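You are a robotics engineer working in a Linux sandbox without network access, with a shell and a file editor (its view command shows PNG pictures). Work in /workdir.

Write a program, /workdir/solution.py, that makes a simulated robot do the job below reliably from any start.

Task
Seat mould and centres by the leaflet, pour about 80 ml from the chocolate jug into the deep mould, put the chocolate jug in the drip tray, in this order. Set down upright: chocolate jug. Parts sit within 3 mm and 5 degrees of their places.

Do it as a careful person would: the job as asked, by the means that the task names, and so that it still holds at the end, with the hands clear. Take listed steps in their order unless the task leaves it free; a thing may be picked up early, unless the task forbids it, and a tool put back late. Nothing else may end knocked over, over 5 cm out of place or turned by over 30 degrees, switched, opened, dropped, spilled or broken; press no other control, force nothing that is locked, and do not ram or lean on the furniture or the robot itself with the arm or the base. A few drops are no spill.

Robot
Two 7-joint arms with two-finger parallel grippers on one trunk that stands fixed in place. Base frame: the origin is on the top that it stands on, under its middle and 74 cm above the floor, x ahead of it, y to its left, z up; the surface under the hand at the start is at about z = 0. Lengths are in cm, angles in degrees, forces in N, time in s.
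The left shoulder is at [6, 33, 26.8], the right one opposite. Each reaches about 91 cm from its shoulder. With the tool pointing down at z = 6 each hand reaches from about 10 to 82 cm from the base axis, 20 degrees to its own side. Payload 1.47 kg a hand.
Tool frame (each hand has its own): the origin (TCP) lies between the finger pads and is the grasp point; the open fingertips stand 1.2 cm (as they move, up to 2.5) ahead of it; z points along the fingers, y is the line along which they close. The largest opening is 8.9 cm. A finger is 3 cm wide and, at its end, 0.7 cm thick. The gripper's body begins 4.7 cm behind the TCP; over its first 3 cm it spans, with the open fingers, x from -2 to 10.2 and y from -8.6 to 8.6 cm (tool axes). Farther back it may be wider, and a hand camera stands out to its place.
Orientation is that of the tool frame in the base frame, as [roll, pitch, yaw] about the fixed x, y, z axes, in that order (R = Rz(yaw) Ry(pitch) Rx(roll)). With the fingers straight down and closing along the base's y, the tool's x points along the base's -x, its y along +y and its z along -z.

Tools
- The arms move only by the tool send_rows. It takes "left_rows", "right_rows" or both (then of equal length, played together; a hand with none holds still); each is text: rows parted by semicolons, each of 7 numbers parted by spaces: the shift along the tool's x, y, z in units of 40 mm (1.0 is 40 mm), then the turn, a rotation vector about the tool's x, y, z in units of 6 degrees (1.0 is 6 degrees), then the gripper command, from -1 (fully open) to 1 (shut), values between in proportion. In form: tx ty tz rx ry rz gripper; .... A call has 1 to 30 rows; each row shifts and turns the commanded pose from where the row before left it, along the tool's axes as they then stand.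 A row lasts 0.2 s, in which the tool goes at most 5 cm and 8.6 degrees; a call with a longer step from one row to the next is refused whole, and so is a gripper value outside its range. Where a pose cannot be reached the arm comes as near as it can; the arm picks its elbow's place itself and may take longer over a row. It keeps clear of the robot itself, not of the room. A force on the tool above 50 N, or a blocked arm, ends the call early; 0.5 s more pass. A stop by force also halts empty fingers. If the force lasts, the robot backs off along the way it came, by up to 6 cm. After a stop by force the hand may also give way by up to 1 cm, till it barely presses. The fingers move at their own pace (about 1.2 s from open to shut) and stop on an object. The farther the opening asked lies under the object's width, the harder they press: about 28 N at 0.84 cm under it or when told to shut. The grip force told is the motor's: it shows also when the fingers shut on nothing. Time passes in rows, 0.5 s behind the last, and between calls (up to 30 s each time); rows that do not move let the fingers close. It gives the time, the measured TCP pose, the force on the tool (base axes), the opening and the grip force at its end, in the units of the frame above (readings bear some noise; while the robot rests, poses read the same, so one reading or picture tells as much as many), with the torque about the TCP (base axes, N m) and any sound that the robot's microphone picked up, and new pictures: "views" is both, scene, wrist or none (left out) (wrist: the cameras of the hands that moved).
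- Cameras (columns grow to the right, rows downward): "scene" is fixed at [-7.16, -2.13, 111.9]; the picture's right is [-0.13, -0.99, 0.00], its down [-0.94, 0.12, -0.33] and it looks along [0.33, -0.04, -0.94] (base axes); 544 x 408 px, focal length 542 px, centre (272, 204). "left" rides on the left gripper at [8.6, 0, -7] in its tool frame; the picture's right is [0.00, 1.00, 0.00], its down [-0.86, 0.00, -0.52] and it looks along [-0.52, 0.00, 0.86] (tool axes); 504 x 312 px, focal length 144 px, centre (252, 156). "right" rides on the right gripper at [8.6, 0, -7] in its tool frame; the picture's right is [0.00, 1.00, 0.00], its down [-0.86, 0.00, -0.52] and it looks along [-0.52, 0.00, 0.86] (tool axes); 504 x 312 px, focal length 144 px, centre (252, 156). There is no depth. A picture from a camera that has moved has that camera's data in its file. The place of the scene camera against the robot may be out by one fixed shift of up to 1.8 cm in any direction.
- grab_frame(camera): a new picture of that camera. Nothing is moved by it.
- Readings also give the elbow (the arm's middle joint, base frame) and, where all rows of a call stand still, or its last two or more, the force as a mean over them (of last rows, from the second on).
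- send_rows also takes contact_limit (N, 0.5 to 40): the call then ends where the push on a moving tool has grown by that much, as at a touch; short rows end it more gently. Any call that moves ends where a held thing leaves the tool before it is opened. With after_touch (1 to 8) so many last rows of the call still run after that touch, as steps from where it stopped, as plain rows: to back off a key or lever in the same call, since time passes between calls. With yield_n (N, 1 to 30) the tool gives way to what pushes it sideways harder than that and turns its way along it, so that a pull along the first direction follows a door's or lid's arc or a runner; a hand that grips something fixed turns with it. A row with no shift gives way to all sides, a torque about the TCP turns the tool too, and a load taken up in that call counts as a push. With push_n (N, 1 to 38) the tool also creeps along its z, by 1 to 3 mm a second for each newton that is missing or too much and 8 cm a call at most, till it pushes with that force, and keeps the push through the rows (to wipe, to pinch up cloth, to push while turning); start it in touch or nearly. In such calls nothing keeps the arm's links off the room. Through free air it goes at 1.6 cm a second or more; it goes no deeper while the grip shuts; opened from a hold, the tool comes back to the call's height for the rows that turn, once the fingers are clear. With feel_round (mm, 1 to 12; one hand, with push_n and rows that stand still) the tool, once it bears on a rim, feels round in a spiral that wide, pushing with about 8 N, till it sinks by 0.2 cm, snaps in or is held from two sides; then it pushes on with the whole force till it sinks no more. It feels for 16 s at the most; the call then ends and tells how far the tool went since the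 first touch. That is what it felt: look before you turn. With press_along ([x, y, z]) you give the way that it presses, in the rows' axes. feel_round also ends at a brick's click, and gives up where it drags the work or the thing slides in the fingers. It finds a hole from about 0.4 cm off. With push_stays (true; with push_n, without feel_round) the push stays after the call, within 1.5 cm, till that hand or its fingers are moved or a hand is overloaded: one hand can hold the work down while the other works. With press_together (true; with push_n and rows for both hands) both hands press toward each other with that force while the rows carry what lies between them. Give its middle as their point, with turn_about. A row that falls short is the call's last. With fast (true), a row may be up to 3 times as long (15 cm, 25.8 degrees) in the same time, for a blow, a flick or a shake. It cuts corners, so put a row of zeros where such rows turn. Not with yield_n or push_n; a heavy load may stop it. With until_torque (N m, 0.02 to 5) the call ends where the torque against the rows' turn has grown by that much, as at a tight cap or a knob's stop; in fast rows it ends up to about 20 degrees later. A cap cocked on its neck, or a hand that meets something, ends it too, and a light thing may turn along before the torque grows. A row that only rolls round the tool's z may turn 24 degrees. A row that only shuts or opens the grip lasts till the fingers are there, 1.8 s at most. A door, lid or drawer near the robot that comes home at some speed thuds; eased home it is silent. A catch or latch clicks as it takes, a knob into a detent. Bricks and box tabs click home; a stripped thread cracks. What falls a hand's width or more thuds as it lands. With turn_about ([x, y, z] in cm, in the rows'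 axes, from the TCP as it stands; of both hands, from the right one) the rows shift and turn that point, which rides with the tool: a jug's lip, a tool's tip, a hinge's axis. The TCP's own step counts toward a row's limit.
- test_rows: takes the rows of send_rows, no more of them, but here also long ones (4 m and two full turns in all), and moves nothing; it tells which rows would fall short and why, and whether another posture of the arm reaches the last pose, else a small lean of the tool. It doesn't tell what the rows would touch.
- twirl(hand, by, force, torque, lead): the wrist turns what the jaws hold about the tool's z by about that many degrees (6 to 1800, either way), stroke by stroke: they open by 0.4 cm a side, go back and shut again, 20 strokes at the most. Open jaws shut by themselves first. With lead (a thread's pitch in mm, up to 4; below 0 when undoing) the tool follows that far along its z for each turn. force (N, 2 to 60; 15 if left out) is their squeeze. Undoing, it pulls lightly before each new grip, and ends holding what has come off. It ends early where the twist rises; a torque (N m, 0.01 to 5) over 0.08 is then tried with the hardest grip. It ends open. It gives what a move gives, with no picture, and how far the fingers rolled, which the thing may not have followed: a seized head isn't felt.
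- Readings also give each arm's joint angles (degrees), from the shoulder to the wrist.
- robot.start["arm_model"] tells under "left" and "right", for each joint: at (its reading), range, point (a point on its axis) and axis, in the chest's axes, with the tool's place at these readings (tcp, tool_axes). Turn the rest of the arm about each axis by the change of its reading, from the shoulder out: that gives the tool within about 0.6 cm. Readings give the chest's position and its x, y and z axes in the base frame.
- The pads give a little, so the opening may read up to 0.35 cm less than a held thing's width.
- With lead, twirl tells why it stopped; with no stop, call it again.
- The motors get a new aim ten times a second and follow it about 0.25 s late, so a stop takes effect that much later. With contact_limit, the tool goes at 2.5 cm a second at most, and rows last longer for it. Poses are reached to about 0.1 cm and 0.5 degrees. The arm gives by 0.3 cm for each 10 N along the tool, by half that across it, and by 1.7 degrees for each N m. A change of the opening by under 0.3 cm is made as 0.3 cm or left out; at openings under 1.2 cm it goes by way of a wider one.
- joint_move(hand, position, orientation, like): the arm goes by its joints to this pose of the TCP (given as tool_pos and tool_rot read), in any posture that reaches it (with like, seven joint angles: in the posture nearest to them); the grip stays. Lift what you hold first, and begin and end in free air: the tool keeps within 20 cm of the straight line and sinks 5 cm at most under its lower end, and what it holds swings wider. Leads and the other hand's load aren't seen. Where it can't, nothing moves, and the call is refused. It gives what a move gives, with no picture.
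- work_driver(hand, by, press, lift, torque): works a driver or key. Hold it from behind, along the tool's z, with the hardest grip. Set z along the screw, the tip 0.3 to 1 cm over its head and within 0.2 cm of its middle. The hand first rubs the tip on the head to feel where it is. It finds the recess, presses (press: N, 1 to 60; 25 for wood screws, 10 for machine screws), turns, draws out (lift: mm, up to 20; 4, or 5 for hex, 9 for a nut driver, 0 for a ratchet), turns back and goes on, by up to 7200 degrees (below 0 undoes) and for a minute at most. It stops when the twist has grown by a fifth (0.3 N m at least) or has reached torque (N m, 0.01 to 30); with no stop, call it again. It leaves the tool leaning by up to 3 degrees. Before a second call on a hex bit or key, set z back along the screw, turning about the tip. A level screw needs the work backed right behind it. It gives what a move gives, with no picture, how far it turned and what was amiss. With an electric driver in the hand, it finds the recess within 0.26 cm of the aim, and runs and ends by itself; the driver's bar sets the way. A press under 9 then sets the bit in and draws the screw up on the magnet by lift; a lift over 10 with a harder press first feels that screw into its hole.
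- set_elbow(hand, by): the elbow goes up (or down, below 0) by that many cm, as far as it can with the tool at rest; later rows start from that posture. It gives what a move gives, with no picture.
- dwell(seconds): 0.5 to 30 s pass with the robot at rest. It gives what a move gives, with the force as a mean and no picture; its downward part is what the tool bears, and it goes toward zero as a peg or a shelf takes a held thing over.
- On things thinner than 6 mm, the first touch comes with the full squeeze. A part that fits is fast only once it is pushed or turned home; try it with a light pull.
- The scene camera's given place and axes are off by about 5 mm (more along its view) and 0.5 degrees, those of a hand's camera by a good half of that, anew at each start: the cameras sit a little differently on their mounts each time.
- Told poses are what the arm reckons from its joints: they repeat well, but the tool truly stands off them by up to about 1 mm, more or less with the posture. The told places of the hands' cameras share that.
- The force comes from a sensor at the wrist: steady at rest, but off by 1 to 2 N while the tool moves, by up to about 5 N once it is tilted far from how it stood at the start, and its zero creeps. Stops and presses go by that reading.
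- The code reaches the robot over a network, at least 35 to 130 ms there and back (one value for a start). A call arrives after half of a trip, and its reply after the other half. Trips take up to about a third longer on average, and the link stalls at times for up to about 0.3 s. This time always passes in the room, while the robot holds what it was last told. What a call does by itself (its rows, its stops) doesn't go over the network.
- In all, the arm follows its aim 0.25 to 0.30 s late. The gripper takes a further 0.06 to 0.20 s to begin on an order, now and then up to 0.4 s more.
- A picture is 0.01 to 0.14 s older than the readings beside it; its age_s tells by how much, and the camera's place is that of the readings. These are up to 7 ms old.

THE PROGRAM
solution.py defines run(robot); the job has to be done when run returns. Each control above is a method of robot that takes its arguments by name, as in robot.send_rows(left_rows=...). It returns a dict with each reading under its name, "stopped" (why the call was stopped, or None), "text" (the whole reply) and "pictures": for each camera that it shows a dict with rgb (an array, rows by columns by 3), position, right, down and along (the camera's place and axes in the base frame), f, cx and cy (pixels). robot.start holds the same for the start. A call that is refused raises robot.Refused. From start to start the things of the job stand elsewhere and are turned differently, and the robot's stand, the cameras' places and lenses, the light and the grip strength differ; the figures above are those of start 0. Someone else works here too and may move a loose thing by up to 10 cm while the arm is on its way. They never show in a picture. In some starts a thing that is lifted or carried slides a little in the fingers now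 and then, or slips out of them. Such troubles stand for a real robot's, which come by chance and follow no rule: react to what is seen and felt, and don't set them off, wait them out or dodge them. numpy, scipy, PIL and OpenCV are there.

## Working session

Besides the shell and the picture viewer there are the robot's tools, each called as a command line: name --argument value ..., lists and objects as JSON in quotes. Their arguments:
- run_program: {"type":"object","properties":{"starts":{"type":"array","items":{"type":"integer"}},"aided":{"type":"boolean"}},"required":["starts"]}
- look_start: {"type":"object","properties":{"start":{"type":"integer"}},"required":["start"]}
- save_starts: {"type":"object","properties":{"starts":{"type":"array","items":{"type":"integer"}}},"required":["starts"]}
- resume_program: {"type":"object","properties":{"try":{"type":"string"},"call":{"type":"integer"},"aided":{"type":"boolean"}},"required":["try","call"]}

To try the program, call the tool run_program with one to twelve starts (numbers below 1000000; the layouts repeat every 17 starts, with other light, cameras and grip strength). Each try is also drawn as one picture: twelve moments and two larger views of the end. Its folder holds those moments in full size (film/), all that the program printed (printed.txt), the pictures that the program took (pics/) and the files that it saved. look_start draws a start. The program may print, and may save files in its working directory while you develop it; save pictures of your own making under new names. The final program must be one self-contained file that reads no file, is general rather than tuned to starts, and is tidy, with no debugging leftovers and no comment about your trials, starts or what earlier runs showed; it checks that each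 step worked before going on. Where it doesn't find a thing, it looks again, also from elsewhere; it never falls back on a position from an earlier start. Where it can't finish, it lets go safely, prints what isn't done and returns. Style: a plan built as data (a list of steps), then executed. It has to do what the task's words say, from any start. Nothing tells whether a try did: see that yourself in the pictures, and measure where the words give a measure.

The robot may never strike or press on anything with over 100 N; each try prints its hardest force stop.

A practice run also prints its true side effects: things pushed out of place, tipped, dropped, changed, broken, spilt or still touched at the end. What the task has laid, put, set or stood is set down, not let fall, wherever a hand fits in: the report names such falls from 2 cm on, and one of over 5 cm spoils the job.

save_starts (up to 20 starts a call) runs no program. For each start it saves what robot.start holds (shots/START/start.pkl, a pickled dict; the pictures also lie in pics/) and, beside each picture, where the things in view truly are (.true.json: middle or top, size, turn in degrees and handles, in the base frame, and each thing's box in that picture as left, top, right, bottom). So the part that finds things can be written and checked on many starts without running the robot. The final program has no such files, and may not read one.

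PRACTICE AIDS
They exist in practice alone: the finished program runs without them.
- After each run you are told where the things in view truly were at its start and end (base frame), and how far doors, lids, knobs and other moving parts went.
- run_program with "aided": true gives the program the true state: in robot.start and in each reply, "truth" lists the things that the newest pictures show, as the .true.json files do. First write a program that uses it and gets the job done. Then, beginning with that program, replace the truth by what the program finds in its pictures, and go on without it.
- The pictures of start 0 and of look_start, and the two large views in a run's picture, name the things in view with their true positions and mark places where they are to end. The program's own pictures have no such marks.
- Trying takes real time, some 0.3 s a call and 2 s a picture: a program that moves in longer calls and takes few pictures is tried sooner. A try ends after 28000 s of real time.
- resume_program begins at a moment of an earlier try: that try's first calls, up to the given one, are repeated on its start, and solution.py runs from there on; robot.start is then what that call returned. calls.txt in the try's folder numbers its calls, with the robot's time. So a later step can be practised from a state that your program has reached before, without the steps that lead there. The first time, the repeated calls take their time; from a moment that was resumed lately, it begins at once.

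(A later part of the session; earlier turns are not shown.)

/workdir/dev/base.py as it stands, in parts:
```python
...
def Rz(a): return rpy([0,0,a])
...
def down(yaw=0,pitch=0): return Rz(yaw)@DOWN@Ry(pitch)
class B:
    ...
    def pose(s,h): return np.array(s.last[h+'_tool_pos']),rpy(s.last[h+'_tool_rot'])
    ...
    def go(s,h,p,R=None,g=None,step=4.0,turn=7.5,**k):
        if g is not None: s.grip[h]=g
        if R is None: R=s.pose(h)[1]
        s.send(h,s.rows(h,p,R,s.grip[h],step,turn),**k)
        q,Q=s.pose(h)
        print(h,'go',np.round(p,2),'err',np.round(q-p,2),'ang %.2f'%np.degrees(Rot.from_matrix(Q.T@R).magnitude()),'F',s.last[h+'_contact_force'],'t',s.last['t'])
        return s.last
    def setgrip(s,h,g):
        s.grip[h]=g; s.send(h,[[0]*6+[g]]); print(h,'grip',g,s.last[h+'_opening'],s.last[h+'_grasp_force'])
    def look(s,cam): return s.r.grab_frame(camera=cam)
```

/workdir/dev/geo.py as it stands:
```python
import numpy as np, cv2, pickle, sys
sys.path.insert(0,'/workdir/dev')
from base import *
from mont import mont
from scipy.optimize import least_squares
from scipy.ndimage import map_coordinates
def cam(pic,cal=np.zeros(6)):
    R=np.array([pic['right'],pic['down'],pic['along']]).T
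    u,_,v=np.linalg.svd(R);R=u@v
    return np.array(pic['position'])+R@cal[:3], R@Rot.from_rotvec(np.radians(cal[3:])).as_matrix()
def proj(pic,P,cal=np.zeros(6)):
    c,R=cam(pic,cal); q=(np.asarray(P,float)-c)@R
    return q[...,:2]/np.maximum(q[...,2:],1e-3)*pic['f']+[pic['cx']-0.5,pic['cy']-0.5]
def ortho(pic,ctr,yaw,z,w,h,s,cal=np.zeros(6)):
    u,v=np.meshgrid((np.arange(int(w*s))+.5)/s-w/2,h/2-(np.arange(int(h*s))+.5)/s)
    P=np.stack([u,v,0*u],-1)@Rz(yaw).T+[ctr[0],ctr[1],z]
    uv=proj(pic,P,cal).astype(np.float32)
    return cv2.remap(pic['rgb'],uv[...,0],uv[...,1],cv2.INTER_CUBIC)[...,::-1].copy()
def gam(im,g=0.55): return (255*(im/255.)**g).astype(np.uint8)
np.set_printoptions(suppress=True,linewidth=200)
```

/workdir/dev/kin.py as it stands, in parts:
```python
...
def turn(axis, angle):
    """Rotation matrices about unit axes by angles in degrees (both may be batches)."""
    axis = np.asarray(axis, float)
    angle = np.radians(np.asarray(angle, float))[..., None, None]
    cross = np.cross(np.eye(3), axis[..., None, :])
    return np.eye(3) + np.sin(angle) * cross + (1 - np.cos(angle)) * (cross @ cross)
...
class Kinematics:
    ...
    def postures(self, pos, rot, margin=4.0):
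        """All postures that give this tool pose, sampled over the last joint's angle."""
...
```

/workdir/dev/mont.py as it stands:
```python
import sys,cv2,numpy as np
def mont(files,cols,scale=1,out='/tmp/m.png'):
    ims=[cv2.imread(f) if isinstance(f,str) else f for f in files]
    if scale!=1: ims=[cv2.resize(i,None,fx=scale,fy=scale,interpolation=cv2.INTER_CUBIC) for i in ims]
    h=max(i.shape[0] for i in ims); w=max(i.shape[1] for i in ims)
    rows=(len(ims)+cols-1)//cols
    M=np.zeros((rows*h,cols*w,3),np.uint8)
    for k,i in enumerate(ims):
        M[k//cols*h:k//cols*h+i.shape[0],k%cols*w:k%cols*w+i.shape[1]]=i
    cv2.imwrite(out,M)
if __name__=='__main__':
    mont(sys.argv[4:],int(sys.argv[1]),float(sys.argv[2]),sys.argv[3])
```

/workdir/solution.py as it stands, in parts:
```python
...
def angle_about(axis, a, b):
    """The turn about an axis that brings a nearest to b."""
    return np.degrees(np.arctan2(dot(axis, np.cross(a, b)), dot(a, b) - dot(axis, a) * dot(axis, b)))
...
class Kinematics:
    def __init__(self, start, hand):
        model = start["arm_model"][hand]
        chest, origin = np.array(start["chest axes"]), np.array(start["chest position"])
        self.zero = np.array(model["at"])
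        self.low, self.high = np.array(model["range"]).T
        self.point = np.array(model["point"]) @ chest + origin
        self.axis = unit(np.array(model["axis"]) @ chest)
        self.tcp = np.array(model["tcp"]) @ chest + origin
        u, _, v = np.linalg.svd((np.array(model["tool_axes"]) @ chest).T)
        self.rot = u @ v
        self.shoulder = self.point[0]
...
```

View /tmp/a.png

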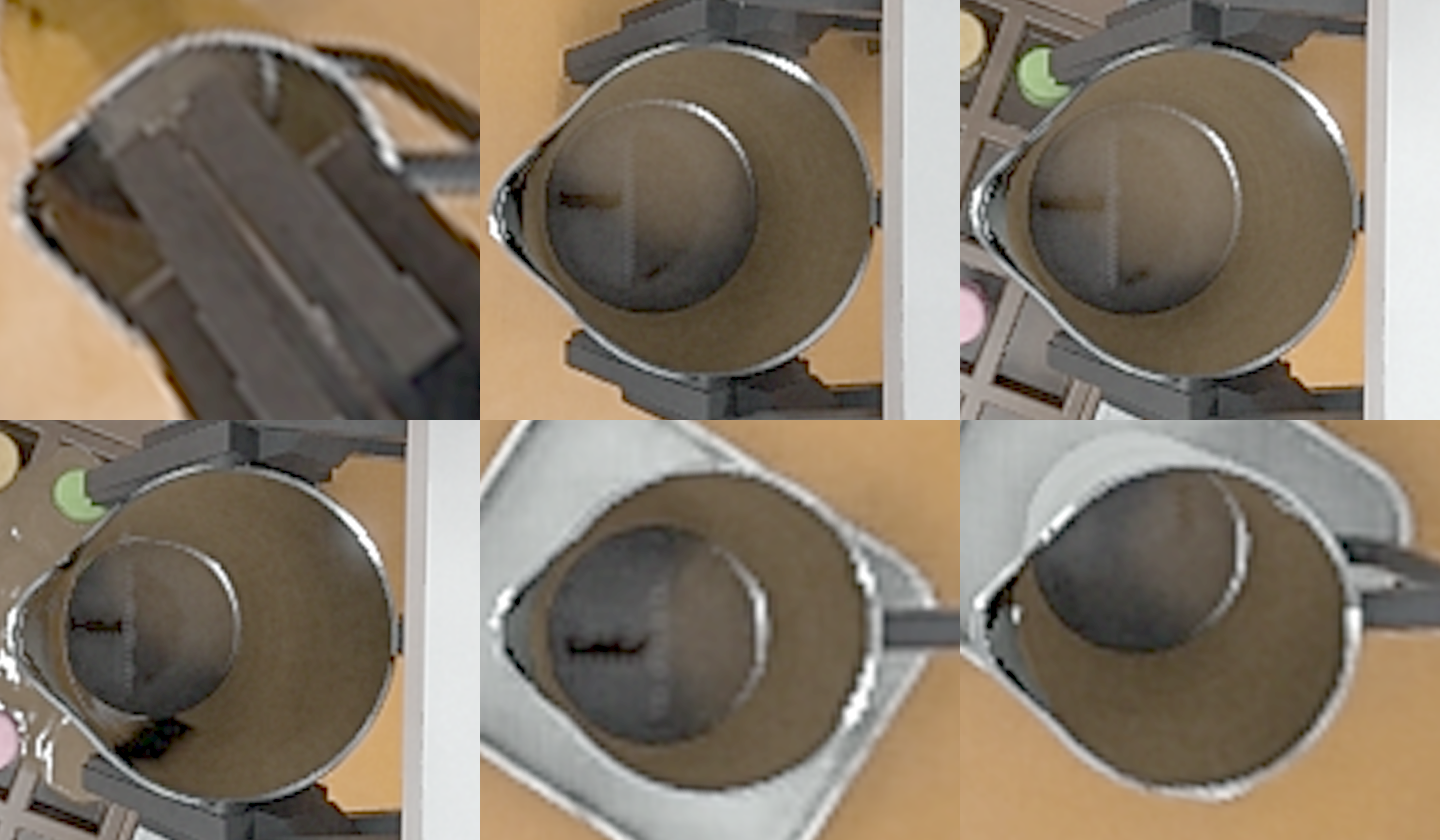

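```bash
cd /workdir; cat > /tmp/x.py <<'E'
def run(robot):
    import pickle,time,atexit
    b=B(robot); S=[]; K={h:Kinematics(pickle.load(open('/workdir/shots/0/start.pkl','rb')),h) for h in('left','right')}
    atexit.register(lambda: pickle.dump(S,open('S.pkl','wb')))
    def snap(h,tag):
        r=b.look(h); S.append(dict(tag=tag,hand=h,pic=r['pictures'][h],pose=b.pose(h) if h!='scene' else None))
    def jm(h,p,R):
        q=K[h].postures(np.array(p,float),R); q=q[((q[:,2]/60)**2+(q[:,4]/70)**2).argmin()]
        b.last=robot.joint_move(hand=h,position=[float(v) for v in p],orientation=[float(v) for v in Rot.from_matrix(R).as_euler('xyz',degrees=True)],like=[float(v) for v in q])
    def weigh(tag,s=5):
        r=robot.dwell(seconds=s); print('W',tag,r['t'],r[h+'_mean force'])
    def camgo(cam,yaw,pitch):
        R=down(yaw,pitch); b.go(h,np.array(cam)-R@[8.6,0,-7],R)
    h='right'
    b.go('left',[35,35,25]); b.setgrip(h,-1)
    ax=np.array([26.2,-27.4,0])+Rz(-128)@[-1.6,0,0]
    R=down(-128); p=ax+[0,0,6.5]; jm(h,p+[0,0,8],R); b.go(h,p,R,contact_limit=3,step=1); b.setgrip(h,1); b.go(h,p+[0,0,1.5],R,step=.5)
    p=np.array([36,-24,6.5]); R=down(-90); b.go(h,p+[0,0,1.5],R,step=1.5,turn=4); b.go(h,p-[0,0,.3],R,step=.2,contact_limit=3); b.setgrip(h,-1); b.go(h,p+[0,0,8],R)
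    R=down(-90,35); jm(h,p+[0,0,8],R)
    d=np.array([np.cos(np.radians(120)),np.sin(np.radians(120)),0]); side=np.cross([0,0,1],d); R0=down(-60,35); off=-d*3.7-[0,0,2.0]
    for k,(top,lx) in enumerate([(68,27),(76,23),(84,19),(100,15),(None,0)]):
        for dx,dy,z,yaw in [(0,0,34,-90),(0,0,23,-90),(4,0,23,-90),(-4,0,23,-130),(0,-4,23,-170),(0,4,23,-90)]:
            camgo([36+dx,-24+dy,z],yaw,25); snap(h,'view%d'%k)
        b.go(h,p+[0,0,7],R); b.go(h,p,R,step=1.5); snap(h,'open%d'%k); weigh('tare'); b.setgrip(h,1); b.go(h,p+[0,0,.8],R,step=.4); weigh('jug'); snap(h,'held%d'%k)
        if top is None: break
        lip=np.array([lx,-8.2+(lx-20.7)*.16,9.5])
        b.go(h,p+[0,0,5],R,step=1.5); b.go(h,lip+off+[0,0,3],R0,step=1.5,turn=4); weigh('over')
        def tilt(th,turn_):
            T=turn(side,th); zl=max(4.5,4.2+8.5*np.cos(np.radians(th))-0.9*np.sin(np.radians(th)))+(2 if th>85 else 0)
            b.go(h,[lip[0],lip[1],zl]+T@off,T@R0,turn=turn_,step=1.5)
        tilt(25,4);tilt(50,4);weigh('t50',3);tilt(top,1.5)
        for i in range(8): weigh('t%d'%top,2)
        weigh('t%d'%top,10);weigh('t%d'%top,5);snap(h,'tilt%d'%k)
        tilt(50,4);weigh('t50',3);tilt(25,4); b.go(h,lip+off+[0,0,3],R0,step=1.5,turn=4); weigh('over')
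        b.go(h,p+[0,0,5],R,step=1.5);b.go(h,p+[0,0,.8],R,step=1.5); weigh('jug'); b.go(h,p-[0,0,.2],R,step=.2,contact_limit=3); b.setgrip(h,-1); weigh('tare'); b.go(h,p+[0,0,7],R)
    b.go(h,p,R,step=.2,contact_limit=3); b.setgrip(h,-1); b.go(h,p+[0,0,9],R)
    for yaw in [-60,-130,-200]:
        camgo([24,-8,22],yaw,15); snap(h,'carrier')
E
cat dev/base.py dev/kin.py /tmp/x.py | sed "s/^        print(h,'go'/        if 0: print(h,'go'/" > solution.py
```

```text
(no output)
```

resume_program --try "runs/005_start0" --call 114

```text
start 0: the program ran to its end; ended at 719 s after 241 calls; force stops 0; side effects: centre marzipan broken; picture: runs/009_start0/film.png
truly, at the start (base frame, cm): steel carrier middle [20.7, -8.2, 0.7], turned 9.0 degrees; deep mould middle [46.6, -37.2, 3.0], turned -82.0 degrees; marshmallow centre middle [24.6, 34.8, 1.0], turned -32.0 degrees; biscuit centre middle [42.3, 38.3, 1.3], turned -122.0 degrees; marzipan centre middle [49.6, 38.5, 1.0], turned 179.0 degrees; biscuit centre middle [43.8, 28.7, 1.8], turned 21.0 degrees; marzipan centre middle [52.6, 26.8, 1.8], turned 75.0 degrees; marshmallow centre middle [35.1, 28.6, 1.0], turned -89.0 degrees; marshmallow centre middle [23.2, 10.4, 1.0], turned -125.0 degrees; marzipan centre middle [49.8, 22.5, 1.8], turned 76.0 degrees; biscuit centre middle [42.9, 23.7, 1.8], turned 46.0 degrees; marzipan centre middle [40.9, 2.8, 1.0], turned 42.0 degrees; biscuit centre middle [50.2, 9.4, 1.0], turned 78.0 degrees; marshmallow centre middle [18.5, 11.2, 1.0], turned -159.0 degrees; chocolate jug middle [26.2, -27.4, 4.3], turned -128.0 degrees; drip tray top [26.7, -43.1, 0.4], turned -73.0 degrees
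truly, at the end (base frame, cm): steel carrier middle [20.7, -8.2, 0.7], turned 9.0 degrees; deep mould middle [20.7, -8.2, 1.5], turned 9.0 degrees; marshmallow centre middle [24.6, 34.8, 1.0], turned -32.0 degrees; biscuit centre middle [42.3, 38.3, 1.3], turned -122.0 degrees; marzipan centre middle [49.6, 38.5, 1.0], turned 179.0 degrees; biscuit centre middle [43.8, 28.7, 1.8], turned 21.0 degrees; marzipan centre middle [52.6, 26.8, 1.8], turned 75.0 degrees; marshmallow centre middle [35.1, 28.6, 1.0], turned -89.0 degrees; marshmallow centre middle [18.6, -8.6, 1.9], turned -31.0 degrees; marzipan centre middle [49.8, 22.5, 1.8], turned 76.0 degrees; biscuit centre middle [42.9, 23.7, 1.8], turned 46.0 degrees; marzipan centre middle [27.6, -7.1, 1.9], turned 130.0 degrees; biscuit centre middle [27.0, -3.7, 1.9], turned 168.0 degrees; marshmallow centre middle [10.7, 17.2, 1.0], turned -160.0 degrees; chocolate jug middle [36.0, -25.7, 4.3], turned -90.0 degrees; white board middle [45.4, 26.0, 0.4], turned -91.0 degrees

W jug 327.3 [0.14, -0.08, -1.65]
W over 337.4 [-0.04, -0.47, -1.51]
W t50 345.1 [-0.07, -0.25, -1.58]
W t76 352.0 [0.15, -0.2, -1.54]
W t76 354.6 [0.19, -0.2, -1.48]
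W t76 357.2 [0.2, -0.21, -1.44]
W t76 359.9 [0.19, -0.21, -1.42]
W t76 362.5 [0.19, -0.21, -1.41]
W t76 365.1 [0.18, -0.22, -1.41]
W t76 367.9 [0.18, -0.23, -1.41]
W t76 370.6 [0.18, -0.23, -1.39]
W t76 381.2 [0.2, -0.21, -1.41]
W t76 386.8 [0.18, -0.22, -1.42]
W t50 392.6 [0.05, -0.18, -1.54]
W over 402.4 [-0.06, -0.36, -1.19]
W jug 412.3 [0.19, -0.12, -1.25]
STOP stopped in row 6 (right hand): the force on the tool changed by as much as was asked; the commanded pose now lies on the row's line, as far along as the tool got
right grip -1 8.89 0.0
W tare 421.4 [0.23, -0.03, 0.06]
W tare 441.7 [0.18, -0.17, 0.08]
right grip 1 5.57 27.8
W jug 450.8 [0.02, -0.12, -1.37]
W over 461.2 [-0.08, -0.36, -1.33]
W t50 469.0 [-0.19, -0.04, -1.39]
W t84 477.5 [0.03, -0.35, -1.16]
W t84 480.1 [0.04, -0.34, -1.11]
W t84 482.7 [0.03, -0.34, -1.05]
W t84 485.4 [0.03, -0.35, -1.03]
W t84 488.0 [0.03, -0.34, -1.01]
W t84 490.6 [0.03, -0.36, -1.02]
W t84 493.2 [0.02, -0.37, -1.03]
W t84 495.9 [0.02, -0.38, -1.02]
W t84 506.5 [0.03, -0.37, -1.02]
W t84 512.1 [0.05, -0.35, -1.0]
W t50 518.3 [0.0, -0.16, -1.26]
W over 528.1 [-0.19, -0.43, -0.94]
W jug 538.4 [-0.09, -0.25, -0.98]
STOP stopped in row 5 (right hand): the force on the tool changed by as much as was asked; the commanded pose now lies on the row's line, as far along as the tool got
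right grip -1 8.89 0.1
W tare 547.4 [-0.08, -0.24, 0.09]
W tare 568.0 [-0.05, -0.26, -0.01]
right grip 1 5.57 27.3
W jug 577.1 [-0.02, -0.1, -1.11]
W over 588.0 [-0.18, -0.41, -0.9]
W t50 595.8 [-0.28, -0.14, -1.29]
W t100 606.5 [0.07, -0.2, -0.93]
W t100 609.1 [0.09, -0.2, -0.88]
W t100 611.7 [0.09, -0.19, -0.87]
W t100 614.3 [0.09, -0.19, -0.85]
W t100 617.0 [0.09, -0.19, -0.84]
W t100 619.6 [0.08, -0.19, -0.83]
W t100 622.2 [0.07, -0.19, -0.83]
W t100 624.8 [0.07, -0.18, -0.81]
W t100 635.5 [0.07, -0.17, -0.78]
W t100 641.1 [0.04, -0.18, -0.76]
W t50 648.1 [-0.33, 0.02, -1.09]
W over 657.9 [-0.43, -0.36, -0.8]
W jug 668.4 [-0.16, -0.08, -0.75]
STOP stopped in row 5 (right hand): the force on the tool changed by as much as was asked; the commanded pose now lies on the row's line, as far along as the tool got
right grip -1 8.89 0.1
W tare 677.4 [-0.09, -0.17, 0.11]
W tare 698.0 [-0.08, -0.16, 0.01]
right grip 1 5.57 27.9
W jug 707.5 [-0.08, -0.1, -0.98]
right grip -1 8.89 0.0
```

```bash
cd /workdir; grep "^W" runs/009_start0/printed.txt | head -21 | awk '{print $2,$3,$6}' | tr '\n' ' '; echo; cat > /tmp/t.py <<'E'
from geo import *
S=pickle.load(open('runs/009_start0/S.pkl','rb'))
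def chroma(p):
    im=cv2.GaussianBlur(p['rgb'].astype(float),(0,0),.6)+4; return np.log(im)
def circ(c,r,a): return np.stack([c[0]+r*np.cos(a),c[1]+r*np.sin(a),c[2]+0*a],-1)
def search(p,P,N,cal,w,score):
    uv=proj(p,P,cal);T=np.cross(N,[0,0,1]);t=proj(p,P+.01*T,cal)-uv;n=np.stack([t[:,1],-t[:,0]],1);n/=np.linalg.norm(n,axis=1)[:,None]
    n*=np.sign(((proj(p,P+.01*N,cal)-uv)*n).sum(1))[:,None]
    d=np.arange(-w-1,w+1.01,.25);Q=uv[:,None]+d[None,:,None]*n[:,None];L=chroma(p)
    V=np.stack([map_coordinates(L[...,c],[Q[...,1],Q[...,0]],order=1) for c in range(3)],-1)
    G=score(V[:,:-8],V[:,4:-4],V[:,8:]);k=G.argmax(1)
    return uv+d[k+4][:,None]*n,n,G.max(1)
ridge=lambda a,b,c:(2*b-a-c)[...,2]
step=lambda a,b,c:((c[...,0]-c[...,2])-(a[...,0]-a[...,2]))
cal0=np.load('/tmp/cal.npy')
ar=np.radians(np.linspace(-90-100,-90+100,60)); al=np.linspace(0,2*np.pi,72,endpoint=False)
V=[[s for s in S if s['tag'] in('view%d'%k,'open%d'%k)] for k in range(5)]
C=[s for s in S if s['tag']=='carrier']
def cpts(x):
    t=np.linspace(-.45,.45,30);P=[];N=[]
    for sx in(-1,1):
        P+=[[sx*12.5,k*17,.6] for k in t];N+=[[sx,0,0]]*30
        P+=[[k*25,sx*8.5,.6] for k in t];N+=[[0,sx,0]]*30
    return np.array(P)@Rz(x[2]).T+[x[0],x[1],0],np.array(N)@Rz(x[2]).T
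x=np.r_[cal0,2.8,8.5,2.6,np.tile([36,-24],5),[4.4,3.4,2.3,1.3,.6],20.75,-8.2,9.1]
for it in range(7):
    obs=[]
    for k in range(5):
        c=x[9+2*k:11+2*k]
        for s in V[k]:
            p=s['pic'];q,n,g=search(p,circ([*c,x[7]],x[6],ar),circ([0,0,0],1,ar),x[:6],3 if it<2 else 1.5,ridge);obs.append((p,k,0,q,n,g>.15))
            P=circ([*c,x[19+k]],x[8],al);o=cam(p,x[:6])[0];X=o+(P-o)*((o[2]-8.5)/(o[2]-P[0,2]));vis=np.hypot(*(X[:,:2]-c).T)<2.45
            q,n,g=search(p,P,circ([0,0,0],1,al),x[:6],3 if it<3 else 1.5,step);obs.append((p,k,1,q,n,(g>.08)&vis))
    for s in C:
        q,n,g=search(s['pic'],*cpts(x[24:]),x[:6],3,step);obs.append((s['pic'],0,2,q,n,(g>.3)&(q[:,1]>8)&(q[:,1]<175)))
    def res(x):
        r=[x[:6]*1]
        for p,k,t,q,n,ok in obs:
            c=x[9+2*k:11+2*k];P=circ([*c,x[7]],x[6],ar) if t==0 else circ([*c,x[19+k]],x[8],al) if t==1 else cpts(x[24:])[0]
            r.append(((proj(p,P,x[:6])-q)*n).sum(1)[ok])
        return np.concatenate(r)
    r=least_squares(res,x,loss='soft_l1',f_scale=.4,max_nfev=8);x=r.x
    if it>4:print(x.round(2),len(r.fun),np.median(abs(r.fun)))
np.save('/tmp/cal2.npy',x[:6])
ims=[]
for k in range(5):
    s=V[k][-1];ims.append(gam(ortho(s['pic'],x[9+2*k:11+2*k],-90,8.5,7.6,6.4,40,x[:6]),.5))
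for k in range(4): ims.append(gam(cv2.resize([s for s in S if s['tag']=='tilt%d'%k][0]['pic']['rgb'][110:262,162:342,::-1],(304,256)),.5))
mont(ims,5,1,'/tmp/a.png')
E
./py /tmp/t.py
```

```text
tare 197.2 0.21] jug 206.2 -1.99] over 216.1 -1.75] t50 223.8 -2.07] t68 229.7 -1.9] t68 232.3 -1.78] t68 234.9 -1.7] t68 237.6 -1.67] t68 240.2 -1.64] t68 242.8 -1.64] t68 245.4 -1.62] t68 248.0 -1.6] t68 258.6 -1.61] t68 264.3 -1.64] t50 269.7 -1.78] over 279.4 -1.55] jug 289.1 -1.37] tare 297.6 0.13] tare 318.3 0.02] jug 327.3 -1.65] over 337.4 -1.51] 
[  0.4    0.02  -0.27  -0.06  -0.57   0.26   2.78   8.52   2.66  36.05 -23.96  36.05 -23.85  36.   -23.97  36.11 -24.04  36.11 -24.05   4.28   2.8    1.79   1.07   0.86  20.76  -8.14   8.74] 3849 0.25910072075122176
[  0.4    0.02  -0.27  -0.06  -0.56   0.25   2.78   8.52   2.66  36.05 -23.96  36.05 -23.85  36.   -23.97  36.11 -24.04  36.1  -24.05   4.29   2.81   1.8    1.08   0.87  20.76  -8.14   8.75] 3848 0.2571720275281173
```

View /tmp/a.png

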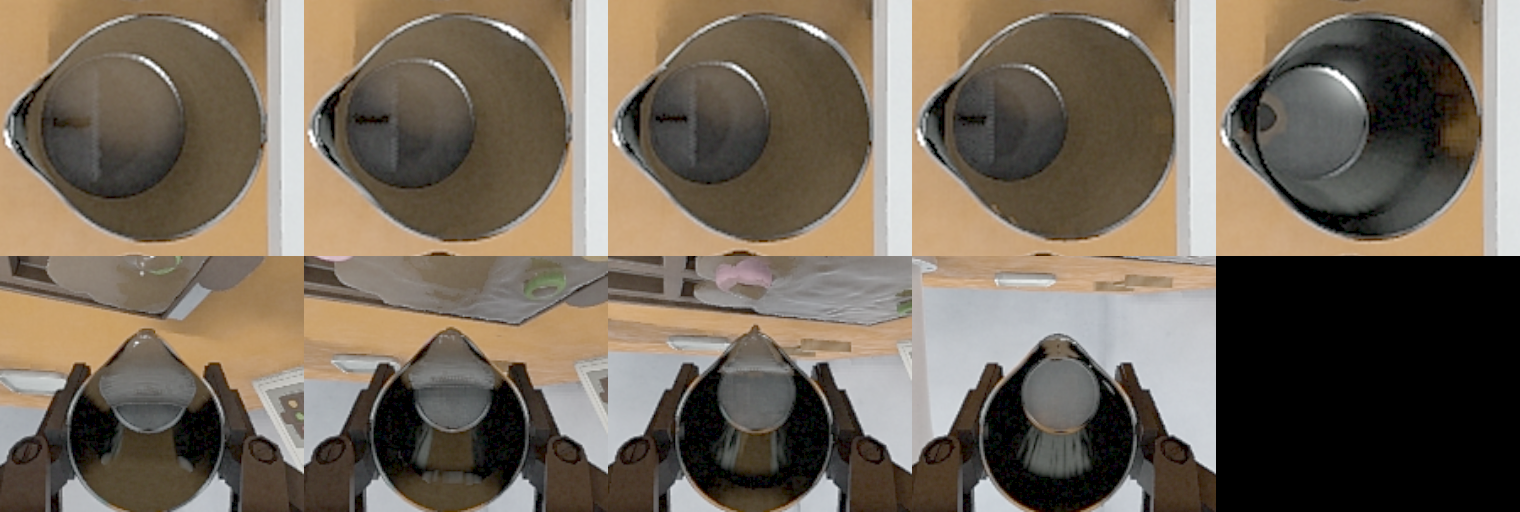

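```bash
cd /workdir
cat > build.sh <<'E'
#!/bin/bash
cd /workdir
python3 - "$@" <<'P'
import sys,glob
parts=[open(f).read().strip('\n') for f in sorted(glob.glob('src/*.py'))]
open('sol.py','w').write('\n\n\n'.join(parts)+'\n')
parts+=[open(f).read().strip('\n') for f in sys.argv[1:]]
open('solution.py','w').write('\n\n\n'.join(parts)+'\n')
P
python3 -m py_compile solution.py
E
chmod +x build.sh
cat > src/00_head.py <<'E'
"""Makes a batch of chocolates with a two-armed robot.

The mould and the centres are seated as the leaflet shows, chocolate is poured
over them, and the jug is stood in the drip tray. Everything is found with the
hand cameras. Lengths are in cm, angles in degrees, forces in N, volumes in ml.
"""

import itertools
from dataclasses import dataclass, replace
from functools import cached_property

import cv2
import numpy as np
from scipy.ndimage import map_coordinates
from scipy.optimize import brentq, least_squares
from scipy.spatial.transform import Rotation


class Setback(Exception):
    """An attempt did not work out."""
E
cat > src/10_geometry.py <<'E'
# ---------------------------------------------------------------- geometry

X, Y, Z = np.eye(3)


def turn(axis, angle):
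    """Rotation matrices about unit axes; both arguments may be batches."""
    axis = np.asarray(axis, float)
    angle = np.radians(np.asarray(angle, float))[..., None, None]
    cross = np.cross(np.eye(3), axis[..., None, :])
    return np.eye(3) + np.sin(angle) * cross + (1 - np.cos(angle)) * (cross @ cross)


def spin(vector):
    """The rotation matrix of a rotation vector."""
    return Rotation.from_rotvec(vector, degrees=True).as_matrix()


def length(v):
    return np.linalg.norm(v, axis=-1)


def unit(v):
    return np.asarray(v, float) / np.maximum(length(v), 1e-9)[..., None]


def dot(a, b):
    return (a * b).sum(-1)


def wrap(angle, period=360.0):
    return (angle + period / 2) % period - period / 2


def toward(heading):
    """The level unit vector (or vectors) of a heading."""
    angle = np.radians(heading)
    return np.stack([np.cos(angle), np.sin(angle), 0 * angle], -1)


def bearing(v):
    return float(np.degrees(np.arctan2(v[1], v[0])))


def at_height(point, z):
    return np.array([point[0], point[1], z], float)


def apart(a, b):
    """The level distance between two points."""
    return float(np.hypot(a[0] - b[0], a[1] - b[1]))


def angle_about(axis, a, b):
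    """The turn about an axis that brings a nearest to b."""
    return np.degrees(np.arctan2(dot(axis, np.cross(a, b)), dot(a, b) - dot(axis, a) * dot(axis, b)))


def turns_giving(axis, a, b, value):
    """Both turns of a about an axis after which a . b equals value; nan where there is none."""
    fixed = dot(axis, a) * dot(axis, b)
    size = np.hypot(dot(axis, np.cross(a, b)), dot(a, b) - fixed)
    with np.errstate(invalid="ignore", divide="ignore"):
        spread = np.degrees(np.arccos((value - fixed) / size))
    middle = angle_about(axis, a, b)
    return np.stack([middle + spread, middle - spread])


@dataclass(frozen=True, eq=False)
class Frame:
    """A rigid placement: an origin and axes (the columns of rot)."""

    pos: np.ndarray
    rot: np.ndarray

    @staticmethod
    def level(pos, yaw):
        return Frame(np.asarray(pos, float), turn(Z, yaw))

    @property
    def yaw(self):
        return bearing(self.rot[:, 0])

    @property
    def tilt(self):
        return float(np.degrees(np.arccos(np.clip(self.rot[2, 2], -1, 1))))

    def out(self, points):
        return np.asarray(points, float) @ self.rot.T + self.pos

    def into(self, points):
        return (np.asarray(points, float) - self.pos) @ self.rot

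    def __matmul__(self, other):
        return Frame(self.out(other.pos), self.rot @ other.rot)

    def inverse(self):
        return Frame(-self.pos @ self.rot, self.rot.T)

    def nudged(self, change):
        """Shifted by change[:3] and turned by change[3:], both in its own axes."""
        return self @ Frame(change[:3], spin(change[3:]))


@dataclass(frozen=True, eq=False)
class Pose:
    """A tool pose whose fingers close along a level line.

    The camera's side faces `heading`. At pitch 0 the fingers point down; a
    positive pitch swings them toward the heading, with the camera on top.
    """

    pos: np.ndarray
    heading: float
    pitch: float = 0.0

    @staticmethod
    def of(frame):
        heading = bearing(frame.rot[:, 1]) + 90
        along = frame.rot[:, 2]
        return Pose(frame.pos, heading, float(np.degrees(np.arctan2(along @ toward(heading), -along[2]))))

    @cached_property
    def frame(self):
        return Frame(self.pos, turn(Z, self.heading) @ np.diag([1.0, -1.0, -1.0]) @ turn(Y, self.pitch))

    def moved(self, shift):
        return replace(self, pos=self.pos + shift)

    def raised(self, by):
        return self.moved(by * Z)

    def backed(self, by):
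        return self.moved(-by * self.frame.rot[:, 2])


def pose_with(point, place, heading, pitch=0.0):
    """The pose that has a point given in tool axes at a place."""
    place = np.asarray(place, float)
    return Pose(place - Pose(np.zeros(3), heading, pitch).frame.out(point), heading, pitch)


class Kinematics:
    """One arm's joints, from the robot's own model of them."""

    def __init__(self, start, hand):
        model = start["arm_model"][hand]
        chest, origin = np.array(start["chest axes"]), np.array(start["chest position"])
        self.zero = np.array(model["at"])
        self.low, self.high = np.array(model["range"]).T
        self.point = np.array(model["point"]) @ chest + origin
        self.axis = unit(np.array(model["axis"]) @ chest)
        self.tcp = np.array(model["tcp"]) @ chest + origin
        self.rot = Rotation.from_matrix((np.array(model["tool_axes"]) @ chest).T).as_matrix()
        self.shoulder = self.point[0]
        self.roll_sign = -np.sign(self.axis[6] @ self.rot[:, 2])

    def joints(self, q):
        """The joints' places for a batch of postures."""
        rot, places = np.eye(3), [np.tile(self.shoulder, (len(q), 1))]
        for j in range(6):
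            rot = rot @ turn(self.axis[j], q[:, j] - self.zero[j])
            places.append(places[-1] + rot @ (self.point[j + 1] - self.point[j]))
        return np.stack(places, 1)

    def postures(self, tool, margin=5.0):
        """All postures that give a tool frame, sampled over the last joint's angle."""
        a, elbow, wrist = self.axis, self.point[3], self.point[5]
        d7 = np.arange(self.low[6] + margin, self.high[6] - margin, 3.0) - self.zero[6]
        whole = tool.rot @ self.rot.T
        six = whole @ turn(a[6], -d7)
        reach = tool.pos + whole @ (self.point[6] - self.tcp) + six @ (wrist - self.point[6]) - self.shoulder
        fore, upper = wrist - elbow, elbow - self.shoulder
        d4 = turns_giving(a[3], fore, upper, (dot(reach, reach) - fore @ fore - upper @ upper) / 2)
        d4 = np.where(abs(wrap(d4[0] + self.zero[3] - 100)) < abs(wrap(d4[1] + self.zero[3] - 100)), *d4)
        bend = turn(a[3], d4)
        line, aim = unit(upper + bend @ fore), unit(reach)
        normal = unit(np.cross(line, aim))
        swing = turn(normal, angle_about(normal, line, aim))
        three = turn(aim, turns_giving(aim, swing @ bend @ a[4], six @ a[5], a[4] @ a[5])) @ swing
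        rest = np.swapaxes(three @ bend, -1, -2) @ six
        d5 = angle_about(a[4], a[5], rest @ a[5])
        d6 = angle_about(a[5], a[4], turn(a[4], -d5) @ rest @ a[4])
        d2 = turns_giving(a[1], a[2], a[0], dot(three @ a[2], a[0]))
        d1 = angle_about(a[0], turn(a[1], d2) @ a[2], three @ a[2])
        d3 = angle_about(a[2], a[1], turn(a[1], -d2) @ turn(a[0], -d1) @ three @ a[1])
        q = np.stack(np.broadcast_arrays(d1, d2, d3, d4, d5, d6, d7), -1).reshape(-1, 7) + self.zero
        middle = (self.low + self.high) / 2
        q = wrap(q - middle) + middle
        return q[((q > self.low + margin) & (q < self.high - margin)).all(1)]

    def strain(self, q):
        """How far postures are from an easy one: elbow up, no joint near its end, arm not stretched."""
        room = np.minimum(q - self.low, self.high - q)
        return ((q[..., 2] / 70) ** 2 + (q[..., 4] / 90) ** 2 + (q[..., 6] / 140) ** 4
                + np.exp(-room / 10).sum(-1) * 2 + np.exp((35 - q[..., 3]) / 10))
E
cat > /tmp/x.py <<'E'
def run(robot):
    import pickle
    S=[]; last=robot.start; K={h:Kinematics(robot.start,h) for h in('left','right')}
    T={}
    def note(r):
        for t in r.get('truth',[]): T[(t['name'],tuple(t.get('centre',t.get('top'))))]=t
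    note(last)
    def jm(h,P):
        nonlocal last
        q=K[h].postures(P.frame)
        if not len(q): return False
        q=q[K[h].strain(q).argmin()]
        try: last=robot.joint_move(hand=h,position=P.pos.tolist(),orientation=Rotation.from_matrix(P.frame.rot).as_euler('xyz',degrees=True).tolist(),like=q.tolist())
        except robot.Refused as e: print('refused',e); return False
        return True
    def snap(h,tag):
        r=robot.grab_frame(camera=h); note(r); S.append(dict(tag=tag,hand=h,pic=r['pictures'][h],last={k:v for k,v in last.items() if k not in('pictures','truth','text','arm_model')}))
    for h in K: S.append(dict(tag='start',hand=h,pic=last['pictures'][h],last={k:v for k,v in last.items() if k not in('pictures','truth','text','arm_model')}))
    for h,s in(('left',1),('right',-1)): jm(h,Pose(np.array([30,s*35,34.]),0,15)); snap(h,'survey')
    for h,s in(('left',1),('right',-1)):
        for x,y,hd,p in [(30,14,-20,15),(55,18,-10,30),(45,30,-60,25)]:
            if jm(h,Pose(np.array([x,s*y,35.]),s*hd,p)): snap(h,'survey')
        jm(h,Pose(np.array([30,s*35,34.]),0,15))
    pickle.dump(dict(shots=S,truth=list(T.values())),open('S.pkl','wb'))
E
./build.sh /tmp/x.py
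```

```text
(no output)
```

run_program --starts '[17,22,25]' --aided true

```text
start 17: the program ran to its end; ended at 23 s after 18 calls; force stops 0; side effects: none; picture: runs/010_start17/film.png
truly, at the start (base frame, cm): steel carrier middle [20.7, -8.2, 0.7], turned 9.0 degrees; deep mould middle [46.6, -37.2, 3.0], turned -82.0 degrees; marshmallow centre middle [24.6, 34.8, 1.0], turned -32.0 degrees; biscuit centre middle [42.3, 38.3, 1.3], turned -122.0 degrees; marzipan centre middle [49.6, 38.5, 1.0], turned 179.0 degrees; biscuit centre middle [43.8, 28.7, 1.8], turned 21.0 degrees; marzipan centre middle [52.6, 26.8, 1.8], turned 75.0 degrees; marshmallow centre middle [35.1, 28.6, 1.0], turned -89.0 degrees; marshmallow centre middle [23.2, 10.4, 1.0], turned -125.0 degrees; marzipan centre middle [49.8, 22.5, 1.8], turned 76.0 degrees; biscuit centre middle [42.9, 23.7, 1.8], turned 46.0 degrees; marzipan centre middle [40.9, 2.8, 1.0], turned 42.0 degrees; biscuit centre middle [50.2, 9.4, 1.0], turned 78.0 degrees; marshmallow centre middle [18.5, 11.2, 1.0], turned -159.0 degrees; chocolate jug middle [26.2, -27.4, 4.3], turned -128.0 degrees; drip tray top [26.7, -43.1, 0.4], turned -73.0 degrees
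truly, at the end (base frame, cm): steel carrier middle [20.7, -8.2, 0.7], turned 9.0 degrees; deep mould middle [46.6, -37.2, 3.0], turned -82.0 degrees; marshmallow centre middle [24.6, 34.8, 1.0], turned -32.0 degrees; biscuit centre middle [42.3, 38.3, 1.3], turned -122.0 degrees; marzipan centre middle [49.6, 38.5, 1.0], turned 179.0 degrees; biscuit centre middle [43.8, 28.7, 1.8], turned 21.0 degrees; marzipan centre middle [52.6, 26.8, 1.8], turned 75.0 degrees; marshmallow centre middle [35.1, 28.6, 1.0], turned -89.0 degrees; marshmallow centre middle [23.2, 10.4, 1.0], turned -125.0 degrees; marzipan centre middle [49.8, 22.5, 1.8], turned 76.0 degrees; biscuit centre middle [42.9, 23.7, 1.8], turned 46.0 degrees; marzipan centre middle [40.9, 2.8, 1.0], turned 42.0 degrees; biscuit centre middle [50.2, 9.4, 1.0], turned 78.0 degrees; marshmallow centre middle [18.5, 11.2, 1.0], turned -159.0 degrees; chocolate jug middle [26.2, -27.4, 4.3], turned -128.0 degrees; drip tray top [26.7, -43.1, 0.4], turned -73.0 degrees

start 22: the program ran to its end; ended at 25 s after 18 calls; force stops 0; side effects: none; picture: runs/010_start22/film.png
truly, at the start (base frame, cm): steel carrier middle [48.0, -14.9, 0.7], turned -15.0 degrees; deep mould middle [71.7, 12.5, 3.0], turned -1.0 degrees; marshmallow centre middle [11.2, 12.2, 1.0], turned -32.0 degrees; biscuit centre middle [19.0, 12.5, 1.0], turned -99.0 degrees; marzipan centre middle [1.0, 9.1, 1.0], turned 63.0 degrees; biscuit centre middle [16.9, -2.0, 1.8], turned -2.0 degrees; marzipan centre middle [19.6, 3.6, 1.8], turned 24.0 degrees; marshmallow centre middle [16.7, -7.1, 1.8], turned -2.0 degrees; marshmallow centre middle [23.3, -9.6, 1.8], turned -55.0 degrees; marzipan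 centre middle [31.8, 9.6, 1.0], turned -4.0 degrees; biscuit centre middle [22.1, -2.1, 1.8], turned -2.0 degrees; marzipan centre middle [26.1, 4.6, 1.8], turned 164.0 degrees; biscuit centre middle [26.6, -4.6, 1.8], turned -106.0 degrees; marshmallow centre middle [28.1, -10.7, 1.8], turned 136.0 degrees; chocolate jug middle [67.4, -2.4, 4.3], turned -94.0 degrees; drip tray top [87.8, -7.8, 0.4], turned 17.0 degrees
truly, at the end (base frame, cm): steel carrier middle [48.0, -14.9, 0.7], turned -15.0 degrees; deep mould middle [71.7, 12.5, 3.0], turned -1.0 degrees; marshmallow centre middle [11.2, 12.2, 1.0], turned -32.0 degrees; biscuit centre middle [19.0, 12.5, 1.0], turned -99.0 degrees; marzipan centre middle [1.0, 9.1, 1.0], turned 63.0 degrees; biscuit centre middle [16.9, -2.0, 1.8], turned -2.0 degrees; marzipan centre middle [19.6, 3.6, 1.8], turned 24.0 degrees; marshmallow centre middle [16.7, -7.1, 1.8], turned -2.0 degrees; marshmallow centre middle [23.3, -9.6, 1.8], turned -55.0 degrees; marzipan centre middle [31.8, 9.6, 1.0], turned -4.0 degrees; biscuit centre middle [22.1, -2.1, 1.8], turned -2.0 degrees; marzipan centre middle [26.1, 4.6, 1.8], turned 164.0 degrees; biscuit centre middle [26.6, -4.6, 1.8], turned -106.0 degrees; marshmallow centre middle [28.1, -10.7, 1.8], turned 136.0 degrees; chocolate jug middle [67.4, -2.4, 4.3], turned -94.0 degrees; drip tray top [87.8, -7.8, 0.4], turned 17.0 degrees

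start 25: the program ran to its end; ended at 24 s after 18 calls; force stops 0; side effects: none; picture: runs/010_start25/film.png
truly, at the start (base frame, cm): steel carrier middle [50.8, -1.1, 0.7], turned -110.0 degrees; deep mould middle [79.9, 11.4, 3.0], turned -5.0 degrees; marshmallow centre middle [8.8, -3.0, 1.3], turned -146.0 degrees; biscuit centre middle [7.1, 13.6, 1.0], turned 143.0 degrees; marzipan centre middle [13.0, 17.8, 1.0], turned 89.0 degrees; biscuit centre middle [17.1, 4.4, 1.8], turned -28.0 degrees; marzipan centre middle [24.2, 25.0, 1.0], turned 109.0 degrees; marshmallow centre middle [17.5, -12.7, 1.0], turned 77.0 degrees; marshmallow centre middle [23.6, -0.2, 1.8], turned 0.0 degrees; marzipan centre middle [21.4, 17.2, 1.0], turned -101.0 degrees; biscuit centre middle [21.0, 4.7, 1.8], turned -86.0 degrees; marzipan centre middle [28.9, 7.8, 1.8], turned 46.0 degrees; biscuit centre middle [33.8, 9.9, 1.0], turned 33.0 degrees; marshmallow centre middle [29.1, -10.7, 1.0], turned 99.0 degrees; chocolate jug middle [70.6, -6.1, 4.3], turned 108.0 degrees; drip tray top [90.9, -11.1, 0.4], turned 29.0 degrees
truly, at the end (base frame, cm): steel carrier middle [50.8, -1.1, 0.7], turned -110.0 degrees; deep mould middle [79.9, 11.4, 3.0], turned -5.0 degrees; marshmallow centre middle [8.8, -3.0, 1.3], turned -146.0 degrees; biscuit centre middle [7.1, 13.6, 1.0], turned 143.0 degrees; marzipan centre middle [13.0, 17.8, 1.0], turned 89.0 degrees; biscuit centre middle [17.1, 4.4, 1.8], turned -28.0 degrees; marzipan centre middle [24.2, 25.0, 1.0], turned 109.0 degrees; marshmallow centre middle [17.5, -12.7, 1.0], turned 77.0 degrees; marshmallow centre middle [23.6, -0.2, 1.8], turned 0.0 degrees; marzipan centre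 middle [21.4, 17.2, 1.0], turned -101.0 degrees; biscuit centre middle [21.0, 4.7, 1.8], turned -86.0 degrees; marzipan centre middle [28.9, 7.8, 1.8], turned 46.0 degrees; biscuit centre middle [33.8, 9.9, 1.0], turned 33.0 degrees; marshmallow centre middle [29.1, -10.7, 1.0], turned 99.0 degrees; chocolate jug middle [70.6, -6.1, 4.3], turned 108.0 degrees; drip tray top [90.9, -11.1, 0.4], turned 29.0 degrees
```

```bash
cd /workdir
cat > /tmp/t.py <<'E'
from geo import *
ims=[]
for s in (17,22,25):
    D=pickle.load(open(f'runs/010_start{s}/S.pkl','rb'))
    O=[]
    for sh in D['shots']:
        p=sh['pic'];rgb=p['rgb'].copy();rgb[178:]=0;p=dict(p,rgb=rgb)
        o=ortho(p,(50,0),-90,0.5,150,130,3.5).astype(float);o[cv2.erode(o.sum(2),np.ones((5,5)))<10]=np.nan;O.append(o)
    ims.append(np.nan_to_num(np.nanmedian(O,0)).astype(np.uint8))
    ims.append(cv2.resize(D['shots'][4]['pic']['rgb'][...,::-1],None,fx=1,fy=1))
mont(ims[::2]+ims[1::2],3,1,'/tmp/a.png')
E
./py /tmp/t.py 2>&1 | grep -v Warn
```

```text
  ims.append(np.nan_to_num(np.nanmedian(O,0)).astype(np.uint8))
```

View /tmp/a.png

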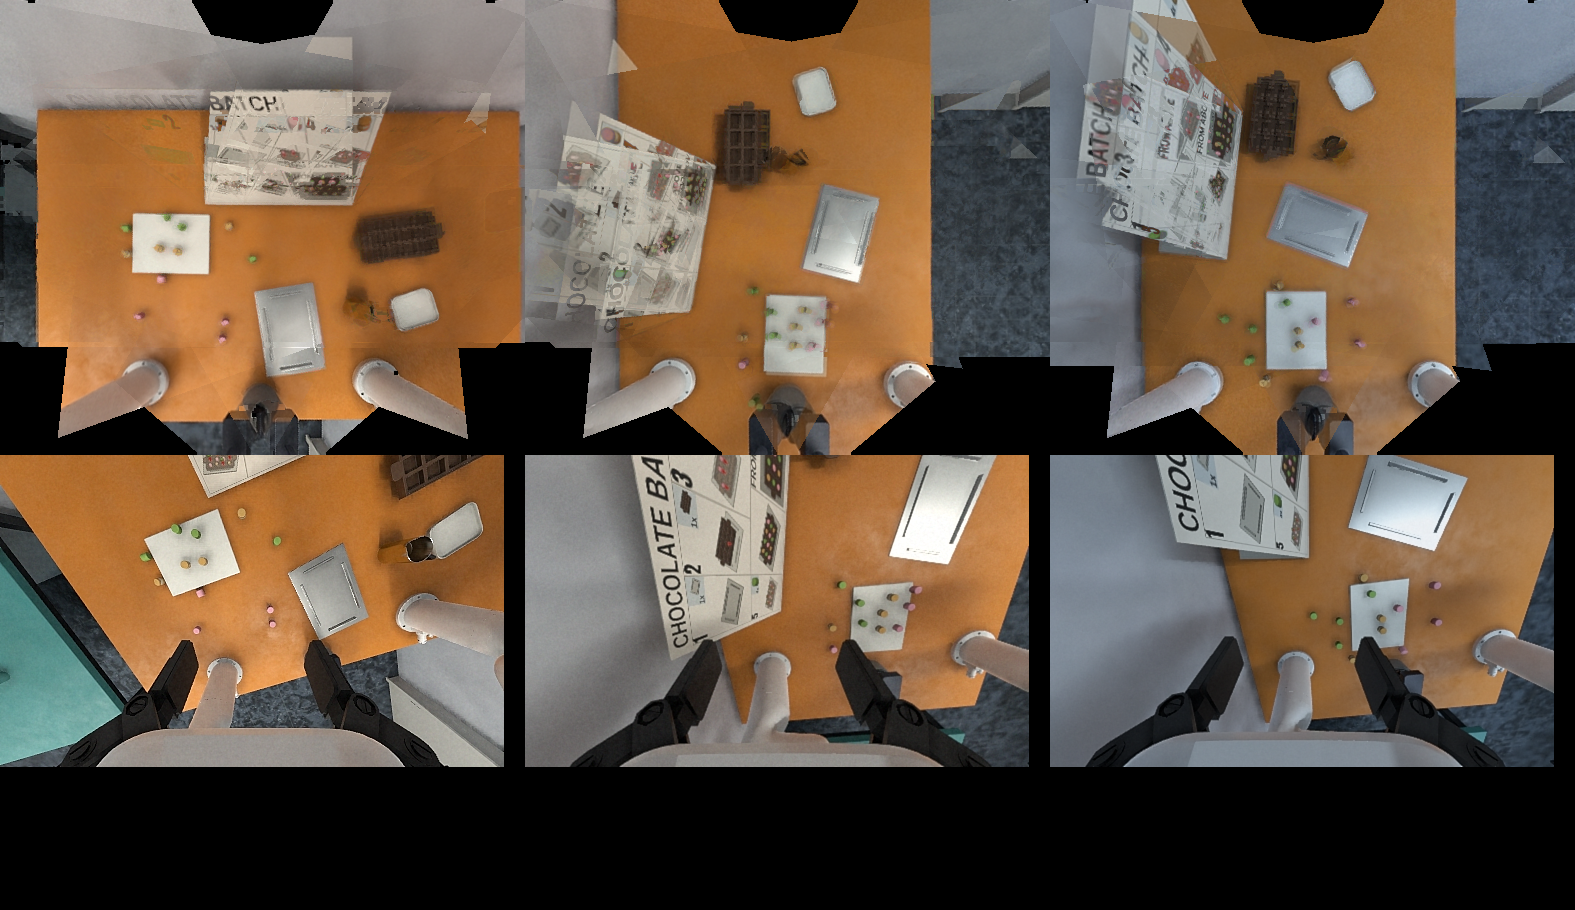

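save_starts --starts '[101,102,103,104,105,106,107,108,109,110,111,112,113,114,115,116,117,118,119,120]'

```text
shots/101: start.pkl, pics/000_scene.true.json, pics/000_right.true.json, pics/000_left.true.json
shots/102: start.pkl, pics/000_scene.true.json, pics/000_right.true.json, pics/000_left.true.json
shots/103: start.pkl, pics/000_scene.true.json, pics/000_right.true.json, pics/000_left.true.json
shots/104: start.pkl, pics/000_scene.true.json, pics/000_right.true.json, pics/000_left.true.json
shots/105: start.pkl, pics/000_scene.true.json, pics/000_right.true.json, pics/000_left.true.json
shots/106: start.pkl, pics/000_scene.true.json, pics/000_right.true.json, pics/000_left.true.json
shots/107: start.pkl, pics/000_scene.true.json, pics/000_right.true.json, pics/000_left.true.json
shots/108: start.pkl, pics/000_scene.true.json, pics/000_right.true.json, pics/000_left.true.json
shots/109: start.pkl, pics/000_scene.true.json, pics/000_right.true.json, pics/000_left.true.json
shots/110: start.pkl, pics/000_scene.true.json, pics/000_right.true.json, pics/000_left.true.json
shots/111: start.pkl, pics/000_scene.true.json, pics/000_right.true.json, pics/000_left.true.json
shots/112: start.pkl, pics/000_scene.true.json, pics/000_right.true.json, pics/000_left.true.json
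shots/113: start.pkl, pics/000_scene.true.json, pics/000_right.true.json, pics/000_left.true.json
shots/114: start.pkl, pics/000_scene.true.json, pics/000_right.true.json, pics/000_left.true.json
shots/115: start.pkl, pics/000_scene.true.json, pics/000_right.true.json, pics/000_left.true.json
shots/116: start.pkl, pics/000_scene.true.json, pics/000_right.true.json, pics/000_left.true.json
shots/117: start.pkl, pics/000_scene.true.json, pics/000_right.true.json, pics/000_left.true.json
shots/118: start.pkl, pics/000_scene.true.json, pics/000_right.true.json, pics/000_left.true.json
shots/119: start.pkl, pics/000_scene.true.json, pics/000_right.true.json, pics/000_left.true.json
shots/120: start.pkl, pics/000_scene.true.json, pics/000_right.true.json, pics/000_left.true.json
```

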